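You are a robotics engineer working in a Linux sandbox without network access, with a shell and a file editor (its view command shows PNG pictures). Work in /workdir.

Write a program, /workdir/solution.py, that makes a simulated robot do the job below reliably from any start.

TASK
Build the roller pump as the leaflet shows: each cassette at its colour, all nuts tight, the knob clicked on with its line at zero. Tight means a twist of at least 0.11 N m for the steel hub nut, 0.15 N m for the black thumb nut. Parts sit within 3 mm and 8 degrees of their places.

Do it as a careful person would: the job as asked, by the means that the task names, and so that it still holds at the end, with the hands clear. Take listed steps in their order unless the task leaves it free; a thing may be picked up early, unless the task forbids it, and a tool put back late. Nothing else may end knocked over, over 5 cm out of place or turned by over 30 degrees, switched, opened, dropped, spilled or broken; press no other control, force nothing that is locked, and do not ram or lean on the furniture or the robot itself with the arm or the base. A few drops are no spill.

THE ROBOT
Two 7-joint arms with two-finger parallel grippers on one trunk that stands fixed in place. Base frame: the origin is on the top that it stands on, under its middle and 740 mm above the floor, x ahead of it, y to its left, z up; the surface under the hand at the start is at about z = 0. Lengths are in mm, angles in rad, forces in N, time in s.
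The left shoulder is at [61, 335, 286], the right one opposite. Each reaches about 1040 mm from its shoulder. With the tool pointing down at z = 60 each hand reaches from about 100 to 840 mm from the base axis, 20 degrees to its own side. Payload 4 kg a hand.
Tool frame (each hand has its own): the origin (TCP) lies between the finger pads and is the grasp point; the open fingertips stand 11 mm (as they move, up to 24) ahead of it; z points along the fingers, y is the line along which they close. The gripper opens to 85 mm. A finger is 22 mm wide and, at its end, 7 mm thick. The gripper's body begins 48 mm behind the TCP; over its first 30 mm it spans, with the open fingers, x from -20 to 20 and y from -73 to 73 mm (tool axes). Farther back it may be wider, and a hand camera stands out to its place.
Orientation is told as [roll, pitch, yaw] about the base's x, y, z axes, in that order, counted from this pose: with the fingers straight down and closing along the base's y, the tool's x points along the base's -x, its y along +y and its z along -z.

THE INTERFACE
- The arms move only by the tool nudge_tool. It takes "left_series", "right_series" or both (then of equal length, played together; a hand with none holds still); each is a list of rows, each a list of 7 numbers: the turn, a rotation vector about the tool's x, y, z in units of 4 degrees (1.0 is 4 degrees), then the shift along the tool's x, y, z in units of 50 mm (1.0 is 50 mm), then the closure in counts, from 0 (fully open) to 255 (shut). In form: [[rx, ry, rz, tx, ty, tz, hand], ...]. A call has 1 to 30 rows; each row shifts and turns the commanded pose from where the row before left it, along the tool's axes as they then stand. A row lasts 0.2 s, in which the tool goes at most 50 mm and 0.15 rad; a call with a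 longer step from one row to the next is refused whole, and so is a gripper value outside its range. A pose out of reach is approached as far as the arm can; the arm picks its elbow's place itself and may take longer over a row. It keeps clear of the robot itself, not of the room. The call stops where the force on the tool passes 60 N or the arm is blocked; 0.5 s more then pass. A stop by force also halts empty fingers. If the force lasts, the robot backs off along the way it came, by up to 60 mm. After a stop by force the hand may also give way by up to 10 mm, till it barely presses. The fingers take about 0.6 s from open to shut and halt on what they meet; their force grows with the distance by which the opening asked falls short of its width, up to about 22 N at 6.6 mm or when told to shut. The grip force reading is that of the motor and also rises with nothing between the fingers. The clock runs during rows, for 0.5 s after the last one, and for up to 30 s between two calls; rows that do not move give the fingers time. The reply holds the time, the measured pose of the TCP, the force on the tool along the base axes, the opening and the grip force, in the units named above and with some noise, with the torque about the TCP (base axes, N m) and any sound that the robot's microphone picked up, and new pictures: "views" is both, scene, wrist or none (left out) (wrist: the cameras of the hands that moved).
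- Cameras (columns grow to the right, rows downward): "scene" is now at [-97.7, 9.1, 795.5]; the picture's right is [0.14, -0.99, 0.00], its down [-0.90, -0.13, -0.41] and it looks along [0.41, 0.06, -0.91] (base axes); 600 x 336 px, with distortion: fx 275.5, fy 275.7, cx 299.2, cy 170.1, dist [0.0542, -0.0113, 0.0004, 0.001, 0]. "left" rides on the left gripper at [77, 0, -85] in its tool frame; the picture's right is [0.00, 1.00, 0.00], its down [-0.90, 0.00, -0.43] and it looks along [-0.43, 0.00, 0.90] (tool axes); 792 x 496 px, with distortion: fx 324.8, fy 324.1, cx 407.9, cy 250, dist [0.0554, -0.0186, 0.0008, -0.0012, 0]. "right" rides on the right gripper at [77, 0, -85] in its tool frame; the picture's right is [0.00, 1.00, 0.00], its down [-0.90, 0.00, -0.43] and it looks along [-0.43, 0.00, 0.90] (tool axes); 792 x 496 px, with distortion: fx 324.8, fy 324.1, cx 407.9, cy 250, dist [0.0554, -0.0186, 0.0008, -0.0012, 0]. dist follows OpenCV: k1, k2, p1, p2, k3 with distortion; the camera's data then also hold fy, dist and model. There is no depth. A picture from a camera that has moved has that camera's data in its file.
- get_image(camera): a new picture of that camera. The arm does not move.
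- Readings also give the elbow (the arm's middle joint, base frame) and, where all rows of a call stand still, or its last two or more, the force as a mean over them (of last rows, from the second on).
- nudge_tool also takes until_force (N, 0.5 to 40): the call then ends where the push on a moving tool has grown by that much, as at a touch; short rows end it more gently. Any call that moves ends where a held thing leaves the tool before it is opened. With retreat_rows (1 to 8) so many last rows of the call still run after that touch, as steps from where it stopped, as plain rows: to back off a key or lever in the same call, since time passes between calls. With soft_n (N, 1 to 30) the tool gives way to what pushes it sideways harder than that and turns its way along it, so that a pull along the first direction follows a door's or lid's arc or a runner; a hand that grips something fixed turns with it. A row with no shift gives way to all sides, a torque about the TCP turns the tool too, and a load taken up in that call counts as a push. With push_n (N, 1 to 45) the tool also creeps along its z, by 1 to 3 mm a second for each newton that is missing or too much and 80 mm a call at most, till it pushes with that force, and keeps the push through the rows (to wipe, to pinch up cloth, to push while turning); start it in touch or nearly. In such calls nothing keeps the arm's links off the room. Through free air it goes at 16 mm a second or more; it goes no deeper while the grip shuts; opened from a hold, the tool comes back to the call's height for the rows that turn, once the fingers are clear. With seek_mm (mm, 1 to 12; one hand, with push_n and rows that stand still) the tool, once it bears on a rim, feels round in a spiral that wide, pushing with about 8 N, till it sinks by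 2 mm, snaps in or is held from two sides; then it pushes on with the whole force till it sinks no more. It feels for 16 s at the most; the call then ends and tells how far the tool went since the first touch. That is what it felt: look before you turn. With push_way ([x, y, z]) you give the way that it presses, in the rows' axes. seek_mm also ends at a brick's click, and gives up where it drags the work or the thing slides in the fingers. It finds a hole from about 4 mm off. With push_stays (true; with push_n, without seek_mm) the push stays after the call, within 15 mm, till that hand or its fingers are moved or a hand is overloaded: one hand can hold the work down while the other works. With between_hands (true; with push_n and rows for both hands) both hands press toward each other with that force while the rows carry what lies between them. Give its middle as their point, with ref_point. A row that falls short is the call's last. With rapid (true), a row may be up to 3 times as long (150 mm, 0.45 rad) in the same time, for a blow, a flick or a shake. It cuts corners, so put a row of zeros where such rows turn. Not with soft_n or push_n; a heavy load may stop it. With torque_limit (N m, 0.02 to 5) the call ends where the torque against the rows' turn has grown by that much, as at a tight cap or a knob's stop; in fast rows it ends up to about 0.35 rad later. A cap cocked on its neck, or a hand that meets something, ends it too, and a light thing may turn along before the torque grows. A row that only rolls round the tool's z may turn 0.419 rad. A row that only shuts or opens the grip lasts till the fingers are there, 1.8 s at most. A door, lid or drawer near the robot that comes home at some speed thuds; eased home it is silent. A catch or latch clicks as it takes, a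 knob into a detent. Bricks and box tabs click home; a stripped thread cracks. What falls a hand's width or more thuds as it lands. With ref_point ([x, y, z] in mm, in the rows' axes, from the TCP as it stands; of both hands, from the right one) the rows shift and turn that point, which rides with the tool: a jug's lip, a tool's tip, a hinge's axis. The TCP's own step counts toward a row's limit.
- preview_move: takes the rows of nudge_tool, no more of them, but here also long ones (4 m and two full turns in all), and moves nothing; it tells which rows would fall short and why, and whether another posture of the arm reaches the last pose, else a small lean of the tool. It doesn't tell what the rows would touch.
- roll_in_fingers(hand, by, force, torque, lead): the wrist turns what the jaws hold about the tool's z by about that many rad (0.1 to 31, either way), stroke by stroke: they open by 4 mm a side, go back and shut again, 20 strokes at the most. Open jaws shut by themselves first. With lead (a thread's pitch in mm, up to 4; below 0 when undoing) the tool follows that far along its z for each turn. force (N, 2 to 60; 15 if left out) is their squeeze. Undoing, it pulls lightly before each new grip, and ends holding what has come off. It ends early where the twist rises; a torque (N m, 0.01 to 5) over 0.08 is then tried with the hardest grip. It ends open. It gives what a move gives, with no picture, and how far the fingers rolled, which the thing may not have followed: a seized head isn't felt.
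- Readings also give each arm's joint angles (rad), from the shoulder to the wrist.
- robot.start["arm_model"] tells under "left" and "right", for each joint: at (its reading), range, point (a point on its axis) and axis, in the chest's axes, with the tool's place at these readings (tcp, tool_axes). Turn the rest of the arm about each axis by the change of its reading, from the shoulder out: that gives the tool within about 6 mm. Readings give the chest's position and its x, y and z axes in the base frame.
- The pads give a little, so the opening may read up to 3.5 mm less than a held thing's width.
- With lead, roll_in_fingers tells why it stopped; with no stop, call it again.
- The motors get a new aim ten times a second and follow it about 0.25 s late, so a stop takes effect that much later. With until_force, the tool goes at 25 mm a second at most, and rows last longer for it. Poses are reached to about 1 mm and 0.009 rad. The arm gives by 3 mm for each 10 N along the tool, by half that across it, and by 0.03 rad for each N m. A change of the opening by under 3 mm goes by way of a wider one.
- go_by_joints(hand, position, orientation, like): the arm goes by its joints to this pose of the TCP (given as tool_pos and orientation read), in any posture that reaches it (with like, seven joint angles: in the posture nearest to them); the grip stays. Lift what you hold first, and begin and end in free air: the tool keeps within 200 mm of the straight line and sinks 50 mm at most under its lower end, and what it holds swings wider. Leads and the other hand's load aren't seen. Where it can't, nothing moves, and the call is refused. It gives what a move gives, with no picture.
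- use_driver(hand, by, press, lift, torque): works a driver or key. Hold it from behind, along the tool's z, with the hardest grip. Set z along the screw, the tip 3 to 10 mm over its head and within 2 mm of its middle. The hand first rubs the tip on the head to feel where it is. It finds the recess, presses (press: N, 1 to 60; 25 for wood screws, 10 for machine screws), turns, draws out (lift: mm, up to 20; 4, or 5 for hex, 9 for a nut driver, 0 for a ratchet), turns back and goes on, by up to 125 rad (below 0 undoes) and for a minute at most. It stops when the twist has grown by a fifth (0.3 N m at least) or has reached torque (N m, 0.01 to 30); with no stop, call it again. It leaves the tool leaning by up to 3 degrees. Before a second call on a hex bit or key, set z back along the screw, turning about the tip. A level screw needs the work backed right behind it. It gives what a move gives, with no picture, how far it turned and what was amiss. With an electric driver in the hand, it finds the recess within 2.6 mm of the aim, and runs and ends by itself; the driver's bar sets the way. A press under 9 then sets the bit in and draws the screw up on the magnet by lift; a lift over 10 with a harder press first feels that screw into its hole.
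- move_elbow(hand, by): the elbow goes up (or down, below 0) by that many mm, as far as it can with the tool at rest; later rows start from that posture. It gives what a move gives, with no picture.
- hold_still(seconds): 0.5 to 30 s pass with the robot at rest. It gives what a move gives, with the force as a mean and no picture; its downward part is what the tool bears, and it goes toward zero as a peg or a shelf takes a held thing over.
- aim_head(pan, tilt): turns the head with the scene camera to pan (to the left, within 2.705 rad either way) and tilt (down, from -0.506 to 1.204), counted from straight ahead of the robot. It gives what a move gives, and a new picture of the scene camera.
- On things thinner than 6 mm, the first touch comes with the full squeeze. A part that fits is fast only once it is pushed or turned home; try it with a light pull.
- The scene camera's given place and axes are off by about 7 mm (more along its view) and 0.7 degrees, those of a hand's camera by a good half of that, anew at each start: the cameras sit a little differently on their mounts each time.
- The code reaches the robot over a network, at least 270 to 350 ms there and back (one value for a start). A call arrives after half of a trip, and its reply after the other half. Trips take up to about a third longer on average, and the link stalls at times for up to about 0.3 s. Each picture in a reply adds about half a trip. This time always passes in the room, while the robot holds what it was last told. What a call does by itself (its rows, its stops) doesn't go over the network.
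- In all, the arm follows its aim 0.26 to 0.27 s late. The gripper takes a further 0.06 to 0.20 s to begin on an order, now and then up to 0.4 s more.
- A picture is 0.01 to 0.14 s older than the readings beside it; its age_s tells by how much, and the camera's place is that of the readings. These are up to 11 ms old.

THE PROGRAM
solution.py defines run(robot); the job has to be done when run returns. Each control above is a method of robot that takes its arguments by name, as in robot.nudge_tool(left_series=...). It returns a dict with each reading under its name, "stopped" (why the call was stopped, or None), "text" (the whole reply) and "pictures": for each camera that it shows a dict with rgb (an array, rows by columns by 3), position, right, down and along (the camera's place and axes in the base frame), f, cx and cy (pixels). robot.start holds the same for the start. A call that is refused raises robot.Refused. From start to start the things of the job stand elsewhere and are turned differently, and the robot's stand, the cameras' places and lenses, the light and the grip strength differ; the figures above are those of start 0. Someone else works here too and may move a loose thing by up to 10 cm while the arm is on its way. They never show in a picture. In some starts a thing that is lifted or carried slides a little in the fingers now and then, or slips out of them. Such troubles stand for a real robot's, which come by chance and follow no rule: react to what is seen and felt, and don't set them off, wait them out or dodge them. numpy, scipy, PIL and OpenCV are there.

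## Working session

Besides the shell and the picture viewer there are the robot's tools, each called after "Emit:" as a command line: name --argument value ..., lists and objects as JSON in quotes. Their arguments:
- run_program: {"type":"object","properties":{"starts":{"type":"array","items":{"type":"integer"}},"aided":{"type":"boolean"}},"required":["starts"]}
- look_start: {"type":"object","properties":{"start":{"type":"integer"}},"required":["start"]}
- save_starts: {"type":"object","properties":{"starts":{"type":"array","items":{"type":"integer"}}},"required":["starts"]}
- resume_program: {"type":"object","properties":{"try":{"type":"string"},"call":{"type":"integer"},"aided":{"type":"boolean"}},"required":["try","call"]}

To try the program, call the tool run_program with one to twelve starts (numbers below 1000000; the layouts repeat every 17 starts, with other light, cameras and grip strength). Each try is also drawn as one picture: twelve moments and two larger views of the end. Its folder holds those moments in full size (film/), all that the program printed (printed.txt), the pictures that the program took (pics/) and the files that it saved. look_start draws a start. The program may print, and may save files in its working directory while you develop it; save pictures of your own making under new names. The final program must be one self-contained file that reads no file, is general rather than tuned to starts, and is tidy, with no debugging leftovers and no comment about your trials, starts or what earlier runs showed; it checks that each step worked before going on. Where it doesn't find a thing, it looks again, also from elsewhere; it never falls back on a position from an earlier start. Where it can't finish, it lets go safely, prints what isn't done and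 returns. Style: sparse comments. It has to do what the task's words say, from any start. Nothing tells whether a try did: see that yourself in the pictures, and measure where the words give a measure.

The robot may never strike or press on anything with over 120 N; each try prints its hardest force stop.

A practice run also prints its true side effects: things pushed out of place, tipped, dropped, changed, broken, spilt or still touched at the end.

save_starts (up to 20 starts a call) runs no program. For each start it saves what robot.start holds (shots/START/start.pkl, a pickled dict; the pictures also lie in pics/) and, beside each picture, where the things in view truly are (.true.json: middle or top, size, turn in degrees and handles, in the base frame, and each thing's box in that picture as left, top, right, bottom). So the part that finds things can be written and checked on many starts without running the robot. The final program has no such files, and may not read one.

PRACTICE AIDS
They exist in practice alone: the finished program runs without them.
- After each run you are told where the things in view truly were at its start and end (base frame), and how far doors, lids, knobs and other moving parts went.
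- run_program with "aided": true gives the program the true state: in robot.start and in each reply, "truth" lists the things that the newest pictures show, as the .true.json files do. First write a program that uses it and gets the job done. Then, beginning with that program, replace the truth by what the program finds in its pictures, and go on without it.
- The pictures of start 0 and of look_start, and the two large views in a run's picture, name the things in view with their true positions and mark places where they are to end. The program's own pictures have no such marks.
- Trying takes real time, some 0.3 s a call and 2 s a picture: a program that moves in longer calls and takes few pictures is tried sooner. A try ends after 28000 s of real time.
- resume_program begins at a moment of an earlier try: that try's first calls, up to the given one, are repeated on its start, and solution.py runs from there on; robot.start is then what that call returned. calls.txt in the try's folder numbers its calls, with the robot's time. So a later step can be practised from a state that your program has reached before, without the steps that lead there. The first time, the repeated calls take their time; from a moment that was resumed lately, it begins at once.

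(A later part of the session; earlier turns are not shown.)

```bash
cd /workdir/dev; cat p0*.py p1*.py p2*.py
```

```text
"""Builds the roller pump in the order of its leaflet."""
from functools import cached_property
from itertools import chain, islice, product

import cv2
import numpy as np
from scipy.spatial.transform import Rotation

TAU = 2 * np.pi
UP = np.array([0.0, 0.0, 1.0])
FLIP = np.diag([-1.0, 1.0, -1.0])
UPPER_ARM, FOREARM, WRIST = 421.0, 314.5, 310.0
CAM_AT = np.array([77.0, 0.0, -85.0])
CAM_TILT = np.radians(25.5)
CAM_AXES = np.array([[0, 1, 0], [-np.cos(CAM_TILT), 0, -np.sin(CAM_TILT)],
                     [-np.sin(CAM_TILT), 0, np.cos(CAM_TILT)]]).T


# ---------------------------------------------------------------- geometry

def norm(v):
    return float(np.linalg.norm(v))


def turn(vector):
    return Rotation.from_rotvec(vector).as_matrix()


def turn_of(matrix):
    return Rotation.from_matrix(matrix).as_rotvec()


def about_z(angle):
    c, s = np.cos(angle), np.sin(angle)
    return np.array([[c, -s, 0], [s, c, 0], [0, 0, 1.0]])


def wrap(angle, period=TAU):
    return (angle + period / 2) % period - period / 2


def attitude(yaw, lean=(0.0, 0.0)):
    """Tool axes: fingers down, turned by yaw, then leant about a level axis."""
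    return turn([lean[0], lean[1], 0]) @ about_z(yaw) @ FLIP


def yaw_and_lean(axes):
    pivot = np.cross(-UP, axes[:, 2])
    lean = pivot * np.arctan2(norm(pivot), -axes[2, 2]) / max(norm(pivot), 1e-9)
    level = turn(-lean) @ axes @ FLIP
    return np.arctan2(level[1, 0], level[0, 0]), lean[:2]


def tip_reach(width):
    """How far the fingertips stand ahead of the TCP at this opening."""
    return 11.2 + 0.925 * (np.sqrt(57.15 ** 2 - (width / 2 - 4.9) ** 2) - 43.0)


class Pose:
    def __init__(self, pos, axes=None):
        self.pos = np.array(pos, float)
        self.axes = np.eye(3) if axes is None else axes

    @classmethod
    def level(cls, x, y, z, yaw):
        return cls([x, y, z], about_z(yaw))

    @property
    def yaw(self):
        return np.arctan2(self.axes[1, 0], self.axes[0, 0])

    def __mul__(self, other):
        return Pose(self.out(other.pos), self.axes @ other.axes)

    def inverse(self):
        return Pose(-self.axes.T @ self.pos, self.axes.T)

    def out(self, points):
        return np.asarray(points, float) @ self.axes.T + self.pos

    def into(self, points):
        return (np.asarray(points, float) - self.pos) @ self.axes

    def raised(self, by):
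        return Pose(self.pos + by * UP, self.axes)

    def lifted(self, z):
        return self.raised(max(0.0, z - self.pos[2]))

    def backed(self, by):
        return Pose(self.out([0, 0, -by]), self.axes)


# ---------------------------------------------------------------- pictures

def tool_pose(reply, hand):
    angles = reply[hand + '_orientation']
    return Pose(reply[hand + '_tool_pos'], Rotation.from_euler('xyz', angles).as_matrix() @ FLIP)


def camera_mount(error):
    return Pose(CAM_AT + error[:3], CAM_AXES @ turn(error[3:]))


class Camera:
    """A hand camera: its pose in the tool frame, and the bias of its reported axes."""

    def __init__(self):
        self.mount = camera_mount(np.zeros(6))
        self.biases, self.bias = [], np.eye(3)


class View:
    def __init__(self, reply, hand, camera):
        pic = reply['pictures'][hand]
        self.camera, self.width = camera, reply[hand + '_width']
        self.rgb = pic['rgb'].astype(np.float32)
        self.lens = np.array([[pic['f'], 0, pic['cx']], [0, pic['fy'], pic['cy']], [0, 0, 1.0]])
        self.dist = np.array(pic['dist'], float)
        self.read = tool_pose(reply, hand)
        told = np.array([pic['right'], pic['down'], pic['along']]).T
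        self.told = Rotation.from_matrix(told @ CAM_AXES.T).as_matrix()
        if len(camera.biases) < 8:
            camera.biases.append(turn_of(self.read.axes @ self.told.T))
            camera.bias = turn(np.mean(camera.biases, 0))
        self.clear = self.beside_gripper()

    @property
    def tool(self):
        # The camera's reported axes are finer than the tool's orientation reading.
        return Pose(self.read.pos, self.camera.bias @ self.told)

    @property
    def eye(self):
        return self.tool * self.camera.mount

    def pixels(self, q):
        depth = np.maximum(q[..., 2], 1e-3)
        x, y = np.clip(q[..., 0] / depth, -1.6, 1.6), np.clip(q[..., 1] / depth, -1.2, 1.2)
        k1, k2, p1, p2, k3 = self.dist
        r2 = x * x + y * y
        k = 1 + r2 * (k1 + r2 * (k2 + r2 * k3))
        u = x * k + 2 * p1 * x * y + p2 * (r2 + 2 * x * x)
        v = y * k + p1 * (r2 + 2 * y * y) + 2 * p2 * x * y
        return np.stack([u, v], -1) * self.lens.diagonal()[:2] + self.lens[:2, 2]

    def project(self, points):
        return self.pixels(self.eye.into(points))

    def on_level(self, uv, z):
        flat = cv2.undistortPoints(np.array(uv, float).reshape(-1, 1, 2), self.lens, self.dist)[:, 0]
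        eye = self.eye
        rays = np.c_[flat, np.ones(len(flat))] @ eye.axes.T
        return eye.pos + rays * ((z - eye.pos[2]) / np.minimum(rays[:, 2], -1e-3))[:, None]

    def sample(self, uv, image=None):
        image = self.rgb if image is None else image
        grid = np.atleast_3d(uv.reshape(-1, 1, 2) if uv.ndim < 3 else uv).astype(np.float32)
        found = cv2.remap(image, grid, None, cv2.INTER_LINEAR) if grid.size else np.zeros(0)
        return found.reshape(uv.shape[:-1] + image.shape[2:])

    def cover(self, mask, uv):
        hull = cv2.convexHull(np.round(uv).astype(np.int32))
        cv2.fillConvexPoly(mask, hull, 0)

    def beside_gripper(self):
        """1 where the picture shows the room, 0 on the gripper and at the border."""
        mask = np.zeros(self.rgb.shape[:2], np.float32)
        mask[2:-2, 2:-2] = 1
        mount = self.camera.mount
        for box in gripper_boxes(self.width)[:9]:
            self.cover(mask, self.pixels(mount.into(box[:3] + CORNERS * box[3:6])))
        return mask

    def shows(self, points, screens):
        inside = self.sample(self.project(points), self.clear) > 0.99
        inside[inside] = ~hidden(self.eye.pos, points[inside], screens)
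        return inside

    @cached_property
    def tint(self):
        """Log lightness, red over green and blue over green, against the table round about."""
        r, g, b = cv2.split(np.log(cv2.GaussianBlur(self.rgb, (0, 0), 0.8) + 10))
        tint = cv2.merge([(r + g + b) / 3, r - g, b - g])
        small, clear = tint[::4, ::4], self.clear[::4, ::4] > 0
        bluish = small[..., 2] - small[..., 1]
        low, high = np.percentile(bluish[clear], [70, 90])
        table = np.median(small[clear & (bluish >= low) & (bluish <= high)], 0)
        ground = table
        for spread in ([0.6, 0.03, 0.03], [0.15, 0.02, 0.02]):
            weight = (clear * likeness(small, ground, spread))[..., None].astype(np.float32)
            total, count = (np.atleast_3d(cv2.GaussianBlur(a, (0, 0), 10)) for a in (weight * small, weight))
            ground = (total + 0.01 * table) / (count + 0.01)
        return tint - cv2.resize(ground, tint.shape[1::-1])

    @cached_property
    def ridges(self):
        """The edges' direction as a vector of twice the angle, of length 1 where they are sharp."""
        image = np.log(cv2.GaussianBlur(self.rgb, (0, 0), 0.6) + 25)
        dx, dy = (cv2.Sobel(image, cv2.CV_32F, *order, scale=1 / 8) for order in ((1, 0), (0, 1)))
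        xx, yy, xy = ((a * b).mean(2) for a, b in ((dx, dx), (dy, dy), (dx, dy)))
        return cv2.GaussianBlur(cv2.merge([xx - yy, 2 * xy]) / (xx + yy + 0.03 ** 2)[..., None], (0, 0), 0.7)


def likeness(tint, colour, spread):
    return np.exp(-0.5 * (((tint - colour) / spread) ** 2).sum(-1))


CORNERS = np.array([[x, y, z] for x in (-1, 1) for y in (-1, 1) for z in (-1, 1)], float)


def gripper_boxes(width):
    """Middle, half size and padding, in the tool frame, of pads, links, body, wrist and camera."""
    h, tip = width / 2, tip_reach(width)
    fingers = [[0, h + 3.5, tip - 19, 11, 3.8, 19, 0], [0, h + 9, tip - 33, 8, 6, 17, 0],
               [0, h + 15, tip - 48, 19, 14, 12, 1], [0, 0.4 * h + 33, tip - 68, 19, 0.1 * h + 20, 17, 1]]
    rest = [[0, 0, -95, 30, 42, 30, 2], [0, 0, -225, 0, 0, 85, 49], [0, 0, -WRIST, 0, 0, 0, 66],
            [70, 0, -100, 30, 24, 26, 5]]
    return np.array([np.multiply(f, [1, s, 1, 1, 1, 1, 1]) for f in fingers for s in (-1, 1)] + rest)


def clearance(tool, width, points, load=0.0):
    """Least gap between the hand, with a load of that radius, and the points.

    The table counts too, but its height is known so well that a smaller gap will do.
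    """
    boxes = gripper_boxes(width)
    if load:
        boxes = np.vstack([boxes, [0, 0, 20, 0.7 * load, 0.7 * load, 14, 0.3 * load]])
    lows = tool.out(boxes[:, :3])[:, 2] - boxes[:, 3:6] @ np.abs(tool.axes[2]) - boxes[:, 6]
    near = tool.into(points[points[:, 2] > lows.min() - (25 if load else 0.3)])
    near = near[(np.abs(near - [0, 0, -160]) < [140, 110, 250]).all(1)]
    gaps = np.linalg.norm(np.maximum(np.abs(near[:, None] - boxes[:, :3]) - boxes[:, 3:6], 0), axis=2) - boxes[:, 6]
    return min(gaps.min(initial=40.0), 12 * lows[:4].min(), 3 * lows[4:12].min())


def hidden(eye, points, boxes):
    """Which points lie in or behind one of the boxes, each a pose and a half size."""
    behind = np.zeros(len(points), bool)
    for pose, half in boxes:
        start = pose.into(eye)
        rays = pose.into(points) - start + 1e-9
        one, two = (-np.array(half) - start) / rays, (half - start) / rays
        enter, leave = np.minimum(one, two).max(1), np.maximum(one, two).min(1)
        behind |= (enter < leave) & (leave > 0) & (enter < 1)
    return behind


# An outline is a table with a row for each sample of an edge: point, outward normal,
# tangent, and the change of colour expected along the normal (zero for any).
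ANY = np.zeros(3)
LIGHTER = np.ones(3) / np.sqrt(3)


def edge_rows(points, normals, tangents, change):
    return np.hstack([points, *(np.broadcast_to(v, points.shape) for v in (normals, tangents, change))])


def circle(x, y, z, radius, change=ANY, span=(0, TAU), gap=1.5):
    count = max(12, int(radius * (span[1] - span[0]) / gap))
    a = span[0] + (np.arange(count) + 0.5) / count * (span[1] - span[0])
    out = np.c_[np.cos(a), np.sin(a), 0 * a]
    return edge_rows([x, y, z] + radius * out, out, np.cross(UP, out), change)


def line(a, b, change=ANY, gap=1.5):
    """The outward side is on the right, seen from above."""
    a, b = np.array(a, float), np.array(b, float)
    along = (b - a) / norm(b - a)
    t = np.linspace(1.2, norm(b - a) - 1.2, max(2, int(norm(b - a) / gap)))
    return edge_rows(a + t[:, None] * along, np.cross(along, UP), along, change)


def rectangle(x, y, z, half_x, half_y, change=ANY, gap=1.5):
    c = [(x + i * half_x, y + j * half_y, z) for i, j in ((-1, -1), (1, -1), (1, 1), (-1, 1))]
    return np.vstack([line(c[k], c[(k + 1) % 4], change, gap) for k in range(4)])


def flanks(x, y, low, high, radius, eye, change=ANY, gap=1.5):
    """The two sides of an upright cylinder as they show from eye."""
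    to_eye = np.array([eye[0] - x, eye[1] - y, 0])
    away = max(norm(to_eye), radius + 0.1)
    z = np.arange(low, high, gap)[:, None] * UP
    sides = [about_z(s * np.arccos(radius / away)) @ to_eye / away for s in (-1, 1)]
    return np.vstack([edge_rows([x, y, 0] + radius * out + z, out, UP, change) for out in sides])


def edge_pixels(view, pose, outline):
    """Pixels and pixel normals of an outline whose pose is given in the camera's frame."""
    q = pose.out(outline[:, :3])
    uv = view.pixels(q)
    along = view.pixels(q + 0.2 * outline[:, 6:9] @ pose.axes.T) - uv
    out = view.pixels(q + 0.2 * outline[:, 3:6] @ pose.axes.T) - uv
    normal = along[:, ::-1] * [1, -1] / np.maximum(np.linalg.norm(along, axis=1, keepdims=True), 1e-9)
    return uv, normal * np.where((normal * out).sum(1, keepdims=True) < 0, -1, 1)


def edge_strength(view, uv, normal, change, offsets):
    """Relative step of colour across each edge sample, at these offsets in pixels."""
    along = normal[:, ::-1] * [1, -1]
    spots = uv[:, None] + normal[:, None] * offsets[None, :, None]
    inner, outer = (sum(view.sample(spots + (s * normal + t * along)[:, None]) for t in (-0.7, 0.7)) / 2
                    for s in (-0.9, 0.9))
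    step = (outer - inner) / ((outer + inner).mean(-1, keepdims=True) / 2 + 25)
    signed = np.maximum((step * change[:, None]).sum(-1), 0)
    return np.where(change.any(1)[:, None], signed, np.linalg.norm(step, axis=-1))


def find_edges(view, uv, normal, change, reach):
    """Offset in pixels to the best edge near each sample, and its weight."""
    offsets = np.arange(-reach - 0.5, reach + 0.75, 0.5)
    strength = cv2.GaussianBlur(edge_strength(view, uv, normal, change, offsets), (5, 1), 1.0)
    left, mid, right = strength[:, :-2], strength[:, 1:-1], strength[:, 2:]
    peaks = np.where((mid >= left) & (mid > right), mid, 0)
    best = (peaks * np.exp(-0.5 * (offsets[1:-1] / reach) ** 2)).argmax(1)
    l, m, r, height = (a[np.arange(len(uv)), best] for a in (left, mid, right, peaks))
    offset = offsets[best + 1] + 0.25 * np.clip((r - l) / np.maximum(2 * m - l - r, 1e-6), -1, 1)
    return offset, np.clip((height - 0.02) / 0.10, 0, 1)


def fit_outline(views, outline_from, pose_in, start, spread, reaches, first=None):
    """Fits parameters so that an outline lies on the edges in the views.

    pose_in(x, view) is the outline's pose in the camera's frame; spread says how far
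    each parameter is likely to be from its start, and first is a better guess if there
    is one. Returns them and the share of the outline in view that lies on an edge.
    """
    start, spread = np.array(start, float), np.array(spread, float)
    x, share = start.copy() if first is None else first, 0.0
    for reach in reaches:
        rows, misses, weights = [], [], []
        for view in views:
            pose = pose_in(x, view)
            outline = outline_from(pose.inverse().pos)
            outline = outline[view.sample(view.pixels(pose.out(outline[:, :3])), view.clear) > 0.99]
            if len(outline) < 4:
                continue
            uv, normal = edge_pixels(view, pose, outline)
            offset, weight = find_edges(view, uv, normal, outline[:, 9:], reach)
            moved = [view.pixels(pose_in(x + d, view).out(outline[:, :3])) for d in np.diag(spread * 1e-3)]
            rows.append(np.stack([((m - uv) * normal).sum(1) * 1e3 for m in moved], 1))
            misses.append(offset)
            weights.append(weight)
        if not rows:
            return x, 0.0
        jac, miss, weight = np.vstack(rows), np.concatenate(misses), np.concatenate(weights)
        step = np.zeros(len(x))
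        for scale in np.geomspace(reach, max(0.35, reach / 6), 6):
            w = weight / (1 + ((miss - jac @ step) / scale) ** 2) ** 2
            step = np.linalg.solve(jac.T @ (jac * w[:, None]) + np.eye(len(x)),
                                   jac.T @ (w * miss) - (x - start) / spread)
< truncated lines 352-367 >
..._PLAN = [(-28.5, -26), (12, -26), (12, 26), (-28.5, 26)]


def steps(low, high, gap):
    return np.linspace(low, high, int(np.ceil((high - low) / gap)) + 1)


def column(x, y, radius, low, high, gap=6.0):
    rings = [(z, radius) for z in steps(low, high, gap)] + [(high, r) for r in np.arange(radius - gap, 0, -gap)]
    return np.vstack([circle(x, y, z, r, gap=gap)[:, :3] for z, r in rings])


def block(xs, ys, zs, gap=6.0):
    grid = np.stack(np.meshgrid(*(steps(*span, gap) for span in (xs, ys, zs)), indexing='ij'), -1)
    shell = np.ones(grid.shape[:3], bool)
    shell[1:-1, 1:-1, 1:-1] = False
    return grid[shell]


def facing(outline, eye):
    return outline[((eye - outline[:, :3]) * outline[:, 3:6]).sum(1) > 0]


def rotor_outline(eye):
    pins = [flanks(x, y, 11, 29, 2.42, eye, gap=1.0) for x, y in PINS]
    return np.vstack([circle(0, 0, 8, 28.05, gap=2.5), circle(0, 0, 27.5, 7.5, gap=0.8),
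                      circle(0, 0, 27.5, 4.3, LIGHTER, gap=0.7), *pins])


def roller_outline(eye):
    return np.vstack([circle(0, 0, 17.8, 7.4, gap=0.6), circle(0, 0, 17.2, 2.8, LIGHTER, gap=0.8),
                      flanks(0, 0, 8, 16, 7.4, eye)])


def held_roller_outline(eye):
    return np.vstack([roller_outline(eye), facing(circle(0, 0, 0.2, 7.4, gap=0.5), eye)])


def filled_rotor_outline(eye, filled):
    """The rotor on its shaft, with rollers on some of its pins."""
    edges = [circle(0, 0, 27.5, 7.5, gap=1.2)]
    for (x, y), roller in zip(PINS, filled):
        edges.append(flanks(x, y, 27.5 if roller else 11, 29.5, 2.42, eye, gap=0.7))
        if roller:
            edges.append(circle(x, y, 26.6, 7.4, gap=1.0))
    return np.vstack(edges)


def plate_outline(eye):
    holes = [circle(x, y, 4.0, 2.9, gap=0.7) for x, y in PINS]
    return np.vstack([circle(0, 0, 4, 28.05), circle(0, 0, 13.8, 11.05), circle(0, 0, 13.9, 4.35, gap=1.0), *holes])


def nut_outline(eye):
    return np.vstack([circle(0, 0, 13.7, 11.95, gap=0.8), circle(0, 0, 14, 3.2, LIGHTER, gap=0.6)])


def knob_outline(eye):
    return np.vstack([circle(0, 0, 17.7, 12, gap=0.9), rectangle(6.5, 0, 18, 5.2, 1.0, -LIGHTER, gap=0.5)])


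def cassette_outline(eye):
    top, foot = (np.vstack([line((*a, z), (*b, z)) for a, b in zip(CASSETTE_PLAN, CASSETTE_PLAN[1:])]) for z in (36, 0))
    return np.vstack([top, facing(foot, eye), circle(-54, 0, 36, 35.5, span=(-0.72, 0.72)),
                      circle(0, 0, 36, 3.7, LIGHTER, gap=0.6)])


def guard_outline(eye):
    """Of a clear sheet, the edges that bound it in the picture."""
    def rim(z):
        holes = [circle(x, 0, z, r) * [1, 1, 1, -1, -1, -1, 1, 1, 1, 1, 1, 1] for x, r in
                 ((0, 15), (-STUD_Y, 4), (STUD_Y, 4))]
        return np.vstack([rectangle(0, 0, z, 68, 25), *holes])
    top, foot = rim(6), rim(0)
    near = ((eye - top[:, :3]) * top[:, 3:6]).sum(1) > 0
    return np.vstack([top[~near], foot[near]])


def turned_solid(cylinders, *marks):
    """The outline, from any side, of upright cylinders (x, y, radius, low, high) with marks on their ends."""
    rims = np.vstack([*marks, *(circle(x, y, z, r, gap=0.5 + r / 20) for x, y, r, *ends in cylinders for z in ends)])

    def outline(eye):
        edges = np.vstack([rims, *(flanks(x, y, low + 0.5, high, r, eye, gap=1.0) for x, y, r, low, high in cylinders)])
        rays, shown = edges[:, :3] - eye + 1e-9, np.ones(len(edges), bool)
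        for x, y, radius, low, high in cylinders:
            ends = np.sort(([low + 0.2, high - 0.2] - eye[2]) / rays[:, 2:], axis=1)
            nearest = -rays[:, :2] @ (eye[:2] - [x, y]) / (rays[:, :2] ** 2).sum(1)
            t = np.clip(nearest, ends[:, 0], np.minimum(ends[:, 1], 1))
            shown &= (ends[:, 0] > 1) | (np.linalg.norm(eye[:2] - [x, y] + t[:, None] * rays[:, :2], axis=1) > radius - 0.2)
        return edges[shown]
    return outline


def bores(radius, *heights, places=((0, 0),)):
    return np.vstack([circle(x, y, z, radius, gap=0.65) for x, y in places for z in heights])


CASSETTE_EDGES = np.vstack([*(line((*a, z), (*b, z)) for a, b in zip(CASSETTE_PLAN, CASSETTE_PLAN[1:]) for z in (0, 36)),
                            *(circle(-54, 0, z, 35.5, span=(-0.72, 0.72)) for z in (0, 36)),
                            *(edge_rows(np.linspace((*c, 1), (*c, 35), 24), [*np.sign(c), 0], UP, ANY) for c in CASSETTE_PLAN),
                            bores(3.7, 0, 36), bores(3, 0, places=((0, -16), (0, 16)))])


def cassette_solid(eye):
    boxes = [(Pose([-3.3, 0, 18]), [15, 25.7, 17.7]), *((Pose([-22, y, 18]), [5, 2, 17.7]) for y in (-23.7, 23.7))]
    return CASSETTE_EDGES[~hidden(eye, CASSETTE_EDGES[:, :3], boxes)]


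MARK_OUTLINE = np.vstack([rectangle(x, y, 0, 3.6, 10.7, [1, 0, 0] if y > 0 else [0, 0, 1], 1.0) for x, y in MARKS])


# Tint against the table; its spread; height, radius and added half length of the face that shows it;
# the least match of the outline that counts as the part.
LOOKS = {'blue cassette': ([-0.45, -0.3, 0.44], [0.35, 0.2, 0.17], (30, 24, 0), 0.52),
         'orange cassette': ([-0.4, 0.58, -0.6], [0.35, 0.18, 0.24], (30, 24, 0), 0.52),
         'plate': ([-1.0, 1.1, -0.2], [0.45, 0.35, 0.15], (4, 25, 0), 0.45),
         'guard': ([-0.36, -0.025, 0.0], [0.18, 0.035, 0.03], (6, 25, 45), 0.45),
         'rotor': ([-0.1, 0.055, -0.05], [0.4, 0.035, 0.035], (8, 25, 0), 0.27),
         'knob': ([-0.67, -0.26, -0.27], [0.25, 0.1, 0.1], (18, 11, 0), 0.42),
         'thumb nut': ([-0.9, 0.04, -0.03], [0.25, 0.07, 0.07], (14, 11, 0), 0.48),
         'roller': ([0.2, 0.065, -0.07], [0.18, 0.04, 0.04], (16, 6.5, 0), 0.42),
         'hub nut': ([0.0, 0.06, -0.06], [0.4, 0.035, 0.035], (14, 11, 0), 0.36)}


ENDS, ACROSS, AROUND = (0, np.pi), (np.pi / 2, -np.pi / 2), np.radians(np.arange(0, 360, 15))
NOTHING = np.zeros((0, 3))


class Grip:
    """Jaws across width at x, their tips this high over the part's underside, at these turns."""

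    def __init__(self, width, tips, turns=AROUND, x=0.0):
        self.width, self.tips, self.turns, self.x = width, tips, turns, x

    def tool(self, turned, lean=0.0):
        """The tool's pose in the part's frame."""
        axes = attitude(turned) @ turn([0, lean, 0])
        height = self.tips + 7 * np.cos(lean) + 11 * abs(np.sin(lean))
        return Pose([self.x, 0, height], axes).backed(tip_reach(self.width) - 7)


class Shape:
    """What a part looks like and takes up as it rests on a level surface.

    outline serves to place it, solid to tell how it lies; period is the turn after
    which it looks the same, 0 for a round one.
    """
    yaws = [0.0]

    def __init__(self, upright, outline, solid, body, period):
        self.upright, self.outline, self.solid, self.body, self.period = upright, outline, solid, body, period
        self.height, self.middle = body[:, 2].max(), (body.min(0) + body.max(0)) / 2
        self.radius = np.linalg.norm(body[:, :2], axis=1).max()
        self.top = outline(1e4 * UP)[::6, :3]

    def landing(self, turned, about=(0, -1, 0)):
        """Its pose on the table once it has been turned by that much about a level axis."""
        axes = turn(np.multiply(turned, about))
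        return Pose(-(self.body @ axes[2]).min() * UP, axes)


class Kind(Shape):
    """A part that stands upright; waist is the width and the span of height at which it is widest."""

    def __init__(self, name, outline, solid, body, period, grips, waist, tipped, rest=0.0):
        super().__init__(self, outline, solid, body, period)
        self.name, self.grips, self.waist, self.rest = name, grips, waist, rest
        self.colour, self.spread, (self.face_z, self.face_radius, self.face_length), self.sure = LOOKS[name]
        self.face = circle(0, 0, self.face_z, (0.8 if self.face_length else 0.55) * self.face_radius)[:, :3]
        self.lies = [self, *(Lie(self, *way) for way in tipped)]


class Lie(Shape):
    """A part that has tipped over about y; rightings are the turns back after which it comes to rest better."""
    sure = 0.22

    def __init__(self, kind, tilt, spin, rightings):
        axes = turn([0, np.radians(tilt), 0]) @ about_z(np.radians(spin))
        middle = axes @ kind.middle
        inner = Pose([-middle[0], -middle[1], -(kind.body @ axes[2]).min()], axes)

        def solid(eye):
            edges = kind.solid(inner.into(eye))
            return np.hstack([inner.out(edges[:, :3]), edges[:, 3:6] @ axes.T, edges[:, 6:9] @ axes.T, edges[:, 9:]])

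        super().__init__(kind, solid, solid, inner.out(kind.body), TAU)
        self.name, self.face, self.rightings = kind.name, inner.out(kind.face), np.radians(rightings)
        self.width, low, high = kind.waist
        self.waist = inner.out(steps(low, high, 1)[:, None] * UP)
        x, _, z = self.waist.mean(0)
        self.grips = [Grip(self.width, max(1.5, z - 9), ACROSS if spin == 90 else ENDS, x)]
        if tilt == 90:
            self.grips.append(Grip(kind.height, max(1.5, self.height / 2 - 9), ACROSS))
        self.grips = [grip for grip in self.grips if self.spares(grip.tool(grip.turns[0]), grip.width)]
        if tilt == 180 and kind.solid is not cassette_solid:
            self.period, self.yaws = kind.period % TAU, AROUND

    def spares(self, tool, width):
        """Whether the hand can close at this pose with only its pads on the part."""
        return all(clearance(tool.backed(back), width + 6, self.body) > 0.5 for back in (0, 15, 30))

    @cached_property
    def righting_grasps(self):
        """Ways to take it and put it down turned, as (worth, the tool in its frame, the turn)."""
        ways = []
        for turned, lean in product(ENDS, np.radians(range(-72, 73, 9))):
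            tools = [Grip(self.width, tips, x=x).tool(turned, lean)
                     for tips in np.arange(1.5, self.height, 3) for x in self.waist[:, 0].mean() + np.arange(-20, 21, 2)]
            held = [(np.abs(tool.into(self.waist) - [0, 0, tip_reach(self.width) - 12]) < 11.5)[:, ::2].all(1) for tool in tools]
            options = [(min(12, pad.sum()) - 0.2 * abs(tool.into(self.waist[pad])[:, 0].mean()) - 2 * rank, tool, by)
                       for tool, pad in zip(tools, held) if pad.sum() > min(4, len(pad) - 2)
                       for rank, by in enumerate(self.rightings)]
            for worth, tool, by in sorted(options, key=lambda option: -option[0]):
                if (all(clearance(pose, self.width, NOTHING) > 10 for pose in (self.landing(by) * tool, tool))
                        and self.spares(tool, self.width)):
                    ways.append((worth, tool, by))
                    break
        return ways


NUT_SOLID = turned_solid([(0, 0, 7, 0, 5), (0, 0, 12.1, 5, 14)], bores(3.3, 0, 14))
NUT_BODY = np.vstack([column(0, 0, 7, 0, 5), column(0, 0, 12.3, 5, 14)])
NUT_LIES = [(42, 0, (42, 32)), (90, 0, (90, 80, 70)), (180, 0, (90, 84, 78))]
CASSETTE_BODY = np.vstack([block((-28.5, 12), (-26, 26), (0, 36)), block((-39, -28), (26, 46), (14, 22)),
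                           block((-39, -28), (-46, -26), (14, 22))])
HUB_NUT, THUMB_NUT = (Kind(name, nut_outline, NUT_SOLID, NUT_BODY, 0, [Grip(24, 3)], (24, 5, 14), NUT_LIES)
                      for name in ('hub nut', 'thumb nut'))
BLUE, ORANGE = (Kind(colour + ' cassette', cassette_outline, cassette_solid, CASSETTE_BODY, TAU,
                     [Grip(52, 14, ENDS, -3), Grip(32, 23, ACROSS, -4)], (52, 0, 36),
                     [(90, 0, (90, 80, 70)), (180, 0, (90, 80, 70))]) for colour in ('blue', 'orange'))
ROTOR = Kind('rotor', rotor_outline,
             turned_solid([(0, 0, 28, 0, 8), (0, 0, 7.5, 8, 27.5), *((x, y, 2.42, 8, 31) for x, y in PINS)],
                          bores(4.3, 27.5), rectangle(0, 0, 0, 4.3, 4.3, gap=0.7)),
             np.vstack([column(0, 0, 28, 0, 8), column(0, 0, 7.5, 8, 27.5), *(column(x, y, 2.5, 8, 32) for x, y in PINS)]),
             TAU / 4, [Grip(56, 1.5, np.radians([a + d for a in (45, 135, 225, 315) for d in (-15, 0, 15)]))],
             (56, 0, 8), [(101, 0, (101, 85, 70)), (115, 45, (100, 85, 70)), (180, 0, (100, 85, 70))])
ROLLER = Kind('roller', roller_outline, turned_solid([(0, 0, 7.4, 0, 18)], bores(3.2, 0, 18)),
              column(0, 0, 7.4, 0, 18), 0, [Grip(14.7, 5)], (14.7, 0, 18), [(90, 0, (90, 80, 70))])
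PLATE = Kind('plate', plate_outline,
             turned_solid([(0, 0, 28, 0, 4), (0, 0, 11, 4, 14)], bores(4.3, 0, 14), bores(2.9, 0, 4, places=PINS)),
             np.vstack([column(0, 0, 28, 0, 4), column(0, 0, 11, 4, 14)]),
             TAU / 4, [Grip(22, 6.8)], (56, 0, 4), [(180, 0, (116, 110, 105))])
KNOB = Kind('knob', knob_outline, turned_solid([(0, 0, 12.9, 0, 17.5)], bores(3.5, 0)), column(0, 0, 13, 0, 18),
            TAU, [Grip(26, 4)], (26, 0, 17), [(90, 0, (90, 77, 65)), (180, 0, (90, 80, 70))])
GUARD = Kind('guard', guard_outline, guard_outline, block((-68, 68), (-25, 25), (0, 6)), np.pi,
             [Grip(50, -2, ENDS), *(Grip(50, 1.3, ENDS, x) for x in (0, -20, 20, -40, 40, -55, 55))], (50, 0, 6), [], rest=13)
KINDS = [BLUE, ORANGE, PLATE, GUARD, ROTOR, KNOB, THUMB_NUT, ROLLER, HUB_NUT]

DRIVE_BODY = np.vstack([block((-92, 58), (-80, 80), (-DECK, 0), 8), column(0, 0, 4, 0, POST_TOP),
                        column(0, STUD_Y, 3, 0, POST_TOP), column(0, -STUD_Y, 3, 0, POST_TOP),
                        column(*KNOB_AT, 3, 0, 14)])
REST_BODY = np.vstack([block((-42, 42), (-22, 22), (0, 3)), *(block((x, x + 9), (-22, 22), (0, 13)) for x in (-42, 33))])
TRUNK_BODY = np.vstack([column(0, 0, 52, 0, 45, 10), block((-100, 82), (-26, 26), (85, 124), 10),
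                        block((-80, 15), (-24, 24), (45, 700), 16)])


def leaflet_body():
    """A board that leans back on a prop; the origin is the middle of its foot."""
    body = block((-3, 196), (-216, 216), (0, 268), 12)
    body[:, 0] += (1 - body[:, 0] / 196) * body[:, 2] * np.tan(np.pi / 6)
    return body


LEAFLET_BODY = leaflet_body()
UNSEEN_BODY = block((100, 700), (-600, 600), (265, 265), 30)


class Part:
    def __init__(self, kind, pose):
        self.kind, self.pose = kind, pose

    @property
    def points(self):
        return self.pose.out(self.kind.body)


class Seat:
    """Where a part goes on the drive, and how far over that it first meets its post."""

    def __init__(self, kind, x, y, z, yaw, entry, torque=None):
        self.kind, self.pose, self.entry, self.torque = kind, Pose.level(x, y, z, yaw), entry, torque
        self.filled = False


def leaflet_steps():
    return [[Seat(ROTOR, 0, 0, 0.6, 0, POST_TOP - 0.6)],
            [Seat(ROLLER, x, y, 9.4, 0, 23.4) for x, y in PINS],
            [Seat(PLATE, 0, 0, 28.2, 0, POST_TOP - 28.2)],
            [Seat(HUB_NUT, 0, 0, 42.2, 0, POST_TOP - 42.2, torque=0.17)],
            [Seat(BLUE, 0, STUD_Y, 0, np.pi / 2, POST_TOP), Seat(ORANGE, 0, -STUD_Y, 0, -np.pi / 2, POST_TOP)],
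            [Seat(GUARD, 0, 0, 36, np.pi / 2, 19)],
            [Seat(THUMB_NUT, 0, y, 42, 0, POST_TOP - 42, torque=0.22) for y in (STUD_Y, -STUD_Y)],
            [Seat(KNOB, *KNOB_AT, 1, 0, 13)]]
```

```bash
cd /workdir/dev; tail -n 8 p1*.py; head -n 16 p2*.py; cat p3*.py p4*.py
```

```text
        for scale in np.geomspace(reach, max(0.35, reach / 6), 6):
            w = weight / (1 + ((miss - jac @ step) / scale) ** 2) ** 2
            step = np.linalg.solve(jac.T @ (jac * w[:, None]) + np.eye(len(x)),
                                   jac.T @ (w * miss) - (x - start) / spread)
        x = x + step * spread
        share = float(np.mean((np.abs(miss - jac @ step) < 0.9) * np.minimum(1, 2 * weight)))
    return x, share


# ---------------------------------------------------------------- parts
# A part's origin is the middle of its underside; a cassette's lies under its stud hole.
# The drive's origin is on its deck at the centre shaft, with x toward the dial's zero.

DECK = 60.2
STUD_Y = 54.0
POST_TOP = 48.6
KNOB_AT = (-66.0, -48.0)
MARKS = [(x, y) for x in (-36.37, 32.63) for y in (61.6, -61.6)]
PINS = 21.2 * np.array([(1, 0), (0, 1), (-1, 0), (0, -1)])
CASSETTE_PLAN = [(-28.5, -26), (12, -26), (12, 26), (-28.5, 26)]


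def steps(low, high, gap):
    return np.linspace(low, high, int(np.ceil((high - low) / gap)) + 1)

# ---------------------------------------------------------------- arms

class Trouble(Exception):
    """A step did not work, and may be tried again."""


class Stuck(Exception):
    """The job cannot go on."""


class Arm:
    def __init__(self, robot, name):
        self.robot, self.name = robot, name
        self.side = 1 if name == 'left' else -1
        start = robot.start
        self.shoulder = np.add(start['chest position'], [*start['arm_model'][name]['point'][0][:2], 0])
        self.camera = Camera()
        self.closure, self.load, self.heard = 0, None, ''
        self.note(start)
        self.parking = self.at(0, 470, 400, 150)
        self.column = np.vstack([column(*self.shoulder[:2], 47, 0, 210, 10), column(*self.shoulder[:2], 62, 220, 345, 14)])
        joints = [self.shoulder, self.shoulder + [105, 0, 408], self.parking.backed(WRIST).pos, self.parking.pos]
        spine = np.vstack([np.linspace(a, b, 16) for a, b in zip(joints, joints[1:])])
        self.parked_links = (spine[:, None] + 36 * CORNERS).reshape(-1, 3)

    def note(self, reply):
        self.reply = reply
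        self.pose = tool_pose(reply, self.name)
        self.width = reply[self.name + '_width']
        self.force = np.array(reply.get(self.name + '_mean force', reply[self.name + '_force']))
        self.joints = reply[self.name + '_joint angles']
        self.heard += f" {reply.get('heard') or ''}".rstrip()
        return reply

    def azimuth(self, pose):
        x, y, _ = pose.backed(WRIST).pos - self.shoulder
        return np.arctan2(y, x)

    def twist(self, pose):
        """The wrist's roll at a pose: pi is the middle of its range, 0 and two pi its ends."""
        return (self.azimuth(pose) - yaw_and_lean(pose.axes)[0]) % TAU

    def bends(self, pose):
        """How far the upper arm leans outward at a pose with the elbow up, and how far the wrist is bent."""
        reach = pose.backed(WRIST).pos - self.shoulder
        distance = min(max(norm(reach), 150), 730)
        lean = (np.arctan2(norm(reach[:2]), reach[2])
                - np.arccos((UPPER_ARM ** 2 + distance ** 2 - FOREARM ** 2) / (2 * UPPER_ARM * distance)))
        forearm = reach - UPPER_ARM * about_z(self.azimuth(pose)) @ [np.sin(lean), 0, np.cos(lean)]
        return lean, np.arccos(np.clip(forearm @ pose.axes[:, 2] / norm(forearm), -1, 1))

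    def spare_reach(self, pose):
        distance = norm(pose.backed(WRIST).pos - self.shoulder)
        return min(distance - 250, 718 - distance, 200 * (1.95 - self.bends(pose)[1]))

    def at(self, azimuth, radius, z, twist):
        """An upright pose round the arm's own base; angles in degrees."""
        x, y, _ = self.shoulder + about_z(np.radians(azimuth)) @ [radius, 0, 0]
        return Pose([x, y, z], attitude(np.radians(azimuth - twist)))

    def track(self, stops, step=45.0, start=None):
        """Poses a row apart along straight legs, with the wrist kept off its ends."""
        here = start or self.pose
        twist = self.twist(here)
        if start is None:
            felt = np.pi + self.side * self.joints[6]
            twist = felt + wrap(twist - felt)
        poses = []
        for stop in stops:
            goal = self.twist(stop)
            if norm(turn_of(here.axes.T @ stop.axes)) < 0.2 and norm(stop.pos - here.pos) < 150:
                goal = twist + wrap(goal - twist)
            leans = [yaw_and_lean(p.axes)[1] for p in (here, stop)]

            def between(t):
                pose = Pose(here.pos + t * (stop.pos - here.pos), attitude(0, leans[0] + t * (leans[1] - leans[0])))
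                return Pose(pose.pos, pose.axes @ about_z(twist + t * (goal - twist) - self.azimuth(pose)))

            count = max(1, int(np.ceil(norm(stop.pos - here.pos) / step)))
            while True:
                leg = [between(t) for t in np.linspace(0, 1, count + 1)]
                worst = max(norm(turn_of(a.axes.T @ b.axes)) for a, b in zip(leg, leg[1:]))
                if worst <= 0.145 * max(1.0, step / 45) or count > 150:
                    break
                count = int(count * worst / (0.14 * max(1.0, step / 45))) + 1
            poses += leg[1:]
            here, twist = stop, goal
        return poses

    def rows(self, poses):
        return [[*(turn_of(a.axes.T @ b.axes) / np.radians(4)).tolist(), *(a.into(b.pos) / 50).tolist(), self.closure]
                for a, b in zip([self.pose] + poses, poses)]

    def still(self, count=1):
        return [[0.0] * 6 + [self.closure]] * count

    def play(self, rows, **options):
        for first in range(0, len(rows), 30):
            reply = self.note(self.robot.nudge_tool(**{self.name + '_series': rows[first:first + 30]}, **options))
            if reply['stopped']:
                break
        return reply['stopped']

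    def can_follow(self, stops):
        rows = self.rows(self.track(stops, step=120))
        if len(rows) > 30:
            rows = self.rows(self.track(stops, step=300))
        try:
            answer = self.robot.preview_move(**{self.name + '_series': rows[:30]})
        except self.robot.Refused:
            return False
        return 'fall short' not in answer['text']

    def move(self, *stops, step=45.0):
        stopped = self.play(self.rows(self.track(stops, step)))
        if stopped:
            raise Trouble(f'the {self.name} hand was stopped: {stopped}')
        if norm(self.pose.pos - stops[-1].pos) > 12 or norm(turn_of(self.pose.axes.T @ stops[-1].axes)) > 0.15:
            raise Trouble(f'the {self.name} hand fell short of its aim')

    def feel(self, goal, force, step=4.0):
        """Goes toward goal and tells whether it touched something."""
        return bool(self.play(self.rows(self.track([goal], step)), until_force=force))

    def settle(self, goal, within=0.5, tries=4):
        for _ in range(tries):
            miss = self.pose.into(goal.pos)
            if norm(miss * [1, 1, 0.4]) < within and norm(turn_of(self.pose.axes.T @ goal.axes)) < 0.008:
                break
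            self.move(goal)

    def aim_jaws(self, width):
        self.closure = float(np.clip(round((85 - width) * 3), 0, 255))

    def jaws(self, width):
        self.aim_jaws(width)
        self.play(self.still())

    def lift_elbow(self):
        """Brings an elbow that has swung out back over the line from shoulder to wrist."""
        offset = np.subtract(self.reply[self.name + '_elbow'], self.shoulder)
        if abs((about_z(-self.azimuth(self.pose)) @ offset)[1]) > 110:
            self.note(self.robot.move_elbow(hand=self.name, by=100))

    def unwind(self):
        """Takes an arm whose shoulder has turned right round to its parking pose, by its joints."""
        if abs(self.joints[0]) > 2.4:
            self.play(self.rows(self.track([self.pose.lifted(380)])))
            lean, bend = self.bends(self.parking)
            like = [0, lean, 0, np.pi - lean - bend, 0, bend, self.side * (self.twist(self.parking) - np.pi)]
            self.note(self.robot.go_by_joints(hand=self.name, position=self.parking.pos.tolist(), like=like,
                                              orientation=[0, 0, yaw_and_lean(self.parking.axes)[0]]))

    def look(self):
        self.play(self.still(), views='wrist')
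        return View(self.reply, self.name, self.camera)


# ---------------------------------------------------------------- finding things

def fit_level(views, outline, pose, screens=(), spread=3.0, reaches=(5, 3, 2, 1.5), loose=0.001):
    """Shifts and turns a pose until the outline lies on the edges; also gives the share that does.

    Its height and tilt change only as far as loose allows.
    """
    def moved(x):
        return Pose(pose.pos + x[:3], turn(x[3:]) @ pose.axes)

    def unscreened(eye):
        edges = outline(eye)
        return edges[~hidden(pose.out(eye), pose.out(edges[:, :3]), screens)]

    x, share = fit_outline(views, unscreened, lambda x, view: view.eye.inverse() * moved(x), np.zeros(6),
                           [spread, spread, loose, loose / 40, loose / 40, spread / 30], reaches)
    return moved(x), share


class Load:
    """A part between the fingers, and its pose in the tool frame."""

    def __init__(self, part, view):
        self.kind, self.width = part.kind, view.width
        self.pad = np.array([0, 0, tip_reach(view.width) - 7])
        self.pose = self.fit(view, view.tool.inverse() * part.pose, [1.5, 1.5, 0.1, 0.002, 0.05])[0]
        self.shown, share = self.refit(view, self.pose)
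        dbg('held', self.pose.pos, self.shown.pos - self.pose.pos, np.degrees(turn_of(self.shown.axes @ self.pose.axes.T)), share)  #D
        if share > 0.7 and self.apart(self.shown, self.pose) > 2:
            self.pose = self.shown

    def shifted(self, pose, x):
        """After shifts, a swing between the pads and a turn about the part's own axis."""
        swing = turn([0, x[3], 0])
        return Pose(self.pad + x[:3] + swing @ (pose.pos - self.pad), swing @ pose.axes @ about_z(x[4]))

    def fit(self, view, pose, spread, first=None):
        outline = held_roller_outline if self.kind is ROLLER else self.kind.outline
        x, share = fit_outline([view], outline, lambda x, _: view.camera.mount.inverse() * self.shifted(pose, x),
                               np.zeros(5), spread, (5, 3, 2, 1.5, 1.5), first)
        return self.shifted(pose, x), share

    def refit(self, view, pose):
        spread = [0.5, 0.5, 3, 0.1, 0.05]
        best = self.fit(view, pose, spread)
        for first in np.vstack([sign * np.diag([0, 0, 3, 0.1, 0.2])[2:] for sign in (1, -1, 2, -2)]):
            if best[1] < 0.9:
                other = self.fit(view, pose, spread, first)
                best = other if other[1] > best[1] + 0.08 else best
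        return best

    @staticmethod
    def apart(one, two):
        return max(norm(one.pos - two.pos) / 0.75, norm(turn_of(one.axes @ two.axes.T)) / 0.03)

    def follow(self, view):
        """Takes account of a slide in the fingers; gives 'steady', 'slid' or 'unclear'."""
        now, share = self.refit(view, self.shown)
        dbg('in hand', now.pos - self.shown.pos, np.degrees(turn_of(now.axes @ self.shown.axes.T)), share)  #D
        if share < 0.45:
            return 'unclear'
        if self.apart(now, self.shown) < 1:
            return 'steady'
        self.pose, self.shown = now * self.shown.inverse() * self.pose, now
        return 'slid'


def level_grid(middle, half, cell):
    xs, ys = (m + cell * np.arange(-np.ceil(h / cell), np.ceil(h / cell) + 1) for m, h in zip(middle, half))
    return np.stack(np.meshgrid(xs, ys, [0.0], indexing='ij'), -1)[:, :, 0]


class Chart:
    """The table as a grid, and how well each view sees its cells."""
    CELL = 2.5

    def __init__(self, views, screens, middle_y):
        self.views, self.screens = views, screens
        self.grid = level_grid((340, middle_y), (375, 660), self.CELL)
        coarse = self.grid[::2, ::2] + 10 * UP
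        self.weights = []
        for view in views:
            away = np.linalg.norm(coarse - view.eye.pos, axis=-1)
            shown = view.shows(coarse, screens) & (away < 720)
            weight = (shown * np.minimum(1, (380 / away) ** 3)).astype(np.float32)
            self.weights.append(cv2.resize(weight, self.grid.shape[1::-1]))
        self.seen = sum(self.weights, np.zeros(self.grid.shape[:2], np.float32))

    def tints(self, z):
        for view, weight in zip(self.views, self.weights):
            if weight.any():
                yield view.sample(view.project(self.grid + z * UP), view.tint), weight

    def spots(self, kind):
        """The places that have most of a part's colour, the best first."""
        like = 0 * self.seen
        for tint, weight in self.tints(kind.face_z + kind.rest):
            like += weight * likeness(tint, kind.colour, kind.spread) / (self.seen + 0.03)
        radius, score = kind.face_radius, 0 * self.seen
        half = 1.5 * radius + 9 + kind.face_length
        for yaw in np.arange(0, np.pi, 0.15) if kind.face_length else [0]:
            x, y, _ = np.moveaxis(level_grid((0, 0), (half, half), self.CELL) @ about_z(yaw), -1, 0)
            away = np.hypot(np.maximum(np.abs(x) - kind.face_length, 0), y)
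            face, around = away <= radius, (away > radius + 3) & (away <= 1.5 * radius + 9)
            score = np.maximum(score, cv2.filter2D(like, -1, face / face.sum() - 0.8 * around / around.sum()))
        while score.max() > 0.08:
            spot = self.grid[np.unravel_index(score.argmax(), score.shape)]
            yield spot
            score[np.linalg.norm(self.grid - spot, axis=-1) < 1.2 * radius + 5] = 0

    def best_views(self, kind, spot):
        worth = [view.shows(spot + kind.top, self.screens).mean() ** 2 / norm(view.eye.pos - spot) for view in self.views]
        return [self.views[i] for i in np.argsort(worth)[::-1][:3] if worth[i] > 0.4 * max(worth)]


def match(views, outline, poses, screens=(), shifts=np.zeros((1, 3))):
    """How well an outline lies on edges at the best of these poses and shifts, and that pose."""
    best = -1.0, None
    for pose in poses:
        total, count = np.zeros(len(shifts)), 8
        for view in views:
            edges = outline(pose.into(view.eye.pos))[::2]
            edges = edges[view.shows(pose.out(edges[:, :3]), screens)]
            if len(edges):
                uv, normal = edge_pixels(view, view.eye.inverse() * pose, edges)
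                middle = pose.out(edges[:, :3].mean(0))
                ridges = view.sample(uv + (view.project(middle + shifts) - view.project(middle))[:, None], view.ridges)
                nx, ny = normal.T
                total += ridges[..., 0] @ (nx * nx - ny * ny) + ridges[..., 1] @ (2 * nx * ny)
                count += len(edges)
        if total.max() / count > best[0]:
            best = total.max() / count, Pose(pose.pos + shifts[total.argmax()], pose.axes)
    return best


def in_the_way(screens, views, spot, reach):
    return [box for box in screens if any(hidden(v.eye.pos, spot + CORNERS * reach, [box]).any() for v in views)]


def pixel_size(views, spot):
    return min(norm(view.eye.pos - spot) for view in views) / views[0].lens[0, 0]


def colour_match(views, shape, pose, screens):
    face = pose.out(shape.face)
    tints = [view.sample(view.project(face), view.tint)[view.shows(face, screens)] for view in views]
    return max((likeness(np.median(t, 0), shape.upright.colour, shape.upright.spread) for t in tints if len(t) > 4), default=0.0)


def locate(views, shape, guess, screens, reach):
    """A part's pose near a guess, how well its edges match, and how well its colour does."""
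    screens, pixel = in_the_way(screens, views, guess.pos, shape.radius + reach), pixel_size(views, guess.pos)
    turns = wrap(np.arange(0, shape.period or 0.01, np.radians(7.5 if pixel > 1 else 5)), shape.period or TAU)
    poses = [Pose(guess.pos, about_z(t) @ guess.axes) for t in turns if shape is shape.upright or abs(t) < 0.3]
    pose = match(views, shape.outline, poses, screens, level_grid((0, 0), (reach, reach), 1.3 * pixel).reshape(-1, 3))[1]
    pose = fit_level(views, shape.outline, pose, screens, reaches=(3, 2, 1.5))[0]
    return pose, match(views, shape.outline, [pose], screens)[0], colour_match(views, shape, pose, screens)


def search(chart, kind, count):
    """Poses of the upright parts of a kind that show at the best spots of their colour."""
    for spot in islice(chart.spots(kind), count):
        guess = Pose(spot + kind.rest * UP)
        views = chart.best_views(kind, guess.pos)
        if views:
            pose, edges, colour = locate(views, kind, guess, chart.screens, 0.6 * kind.face_radius)
            if edges > kind.sure and colour > 0.3:
                yield pose


def fit_leaning(views, kind, pose, screens):
    """Poses of a sheet that lies on the table, on its rest, or aslant between the two."""
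    slants = [kind.landing(0.3, about_z(angle)[0]) for angle in AROUND[::3]]
    for start in [Pose([0, 0, 0]), Pose(kind.rest * UP), *slants]:
        found = fit_level(views, kind.solid, pose * start, screens, 8, (14, 10, 7, 5, 3, 2, 1.5), 6)[0]
        if found.axes[2, 2] > 0.997:
            found = Pose.level(*found.pos[:2], pose.pos[2] + kind.rest * (found.pos[2] - pose.pos[2] > kind.rest / 2), found.yaw)
        yield found


def identify(views, kind, spot, screens, reach):
    """The part, upright or tipped over, that fits best near a spot, and how well its edges match."""
    screens, pixel = in_the_way(screens, views, spot, kind.radius + reach), pixel_size(views, spot)
    shifts = level_grid((0, 0), (reach, reach), 1.3 * pixel).reshape(-1, 3)
    step = np.clip(2.5 * pixel / kind.radius, 0.07, 0.26)
    parts = []
    for lie in kind.lies:
        poses = [Pose.level(*spot, yaw).raised(kind.rest / 2) for yaw in np.arange(0, lie.period or 0.01, step)]
        pose = match(views, lie.solid, poses, screens, shifts)[1].raised(-kind.rest / 2)
        fits = (fit_leaning(views, kind, pose, screens) if kind.rest
                else fit_level(views, lie.solid, pose, screens, reaches=(3, 2, 1.5))[:1])
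        parts += [Part(lie, fit) for fit in fits]
    scores = np.array([match(views, part.kind.solid, [part.pose], screens)[0] for part in parts])
    sizes = [sum(len(part.kind.solid(part.pose.into(view.eye.pos))) for view in views) for part in parts]
    best = np.argmax((scores - min(0.25, 0.6 * scores.max())) * sizes)
    return parts[best], scores[best]


def deck_marks(view, kind):
    """Middles of the patches of a cassette's colour that have the size of the drive's marks."""
    mask = (likeness(view.tint, kind.colour, 1.5 * np.array(kind.spread)) * view.clear > 0.25).astype(np.uint8)
    found = []
    for contour in cv2.findContours(mask, cv2.RETR_EXTERNAL, cv2.CHAIN_APPROX_NONE)[0]:
        middle, sides, _ = cv2.minAreaRect(view.on_level(contour, DECK)[:, :2].astype(np.float32))
        if 3 < min(sides) < 12 and 14 < max(sides) < 27:
            found.append(middle)
    return np.reshape(found, (-1, 2))


def find_drive(views):
    """The drive's rough pose from three or four of its marks in one view, or None."""
    best = 2.4, None
    for view in views:
        blue, orange = deck_marks(view, BLUE), deck_marks(view, ORANGE)
        for b, o, x in ((b, o, x) for b in blue for o in orange for x, _ in MARKS[::2]):
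            pose = Pose.level(*(b + o) / 2, DECK, np.arctan2(o[0] - b[0], b[1] - o[1])) * Pose([-x, 0, 0])
            misses = [np.linalg.norm((blue if m[1] > 0 else orange) - pose.out([*m, 0])[:2], axis=1).min() for m in MARKS]
            score = np.exp(-(np.array(misses) / 7) ** 2).sum()
            best = max(best, (score, pose), key=lambda option: option[0])
    return best[1]


def find_leaflet(chart):
    """The leaflet's pose from the patch of table that its foot takes, or None."""
    free = 0 * chart.seen
    for tint, weight in chart.tints(0):
        table = likeness(tint, 0, [0.5, 0.04, 0.04]).astype(np.float32)
        free = np.maximum(free, cv2.blur(table, (3, 3)) * (weight > 0.1))
    free = ((free - 0.45) * (chart.seen > 0.1)).astype(np.float32)[::2, ::2]
    cells = level_grid((0, 0), (270, 270), 2 * chart.CELL)
    best = 0.3, None
    for yaw in np.radians(np.arange(-60, 61, 1.5)):
        x, y, _ = np.moveaxis(np.abs(cells @ about_z(yaw) - [30, 0, 0]), -1, 0)
        ahead = (cells @ about_z(yaw))[..., 0] < 30
        inside, around = (x < 30) & (y < 210), (x < np.where(ahead, 55, 30)) & (y < 250)
        ends = around & (y >= 210)
        front = around & ~inside & ~ends
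        kernel = 0.6 * front / front.sum() + 0.4 * ends / ends.sum() - inside / inside.sum()
        score = cv2.filter2D(free, -1, kernel.astype(np.float32), borderType=cv2.BORDER_CONSTANT)
        i, j = np.unravel_index(score.argmax(), score.shape)
        best = max(best, (score[i, j], Pose(chart.grid[2 * i, 2 * j], about_z(yaw))), key=lambda option: option[0])
    dbg('leaflet score', best[0])  #D
    return best[1]
```

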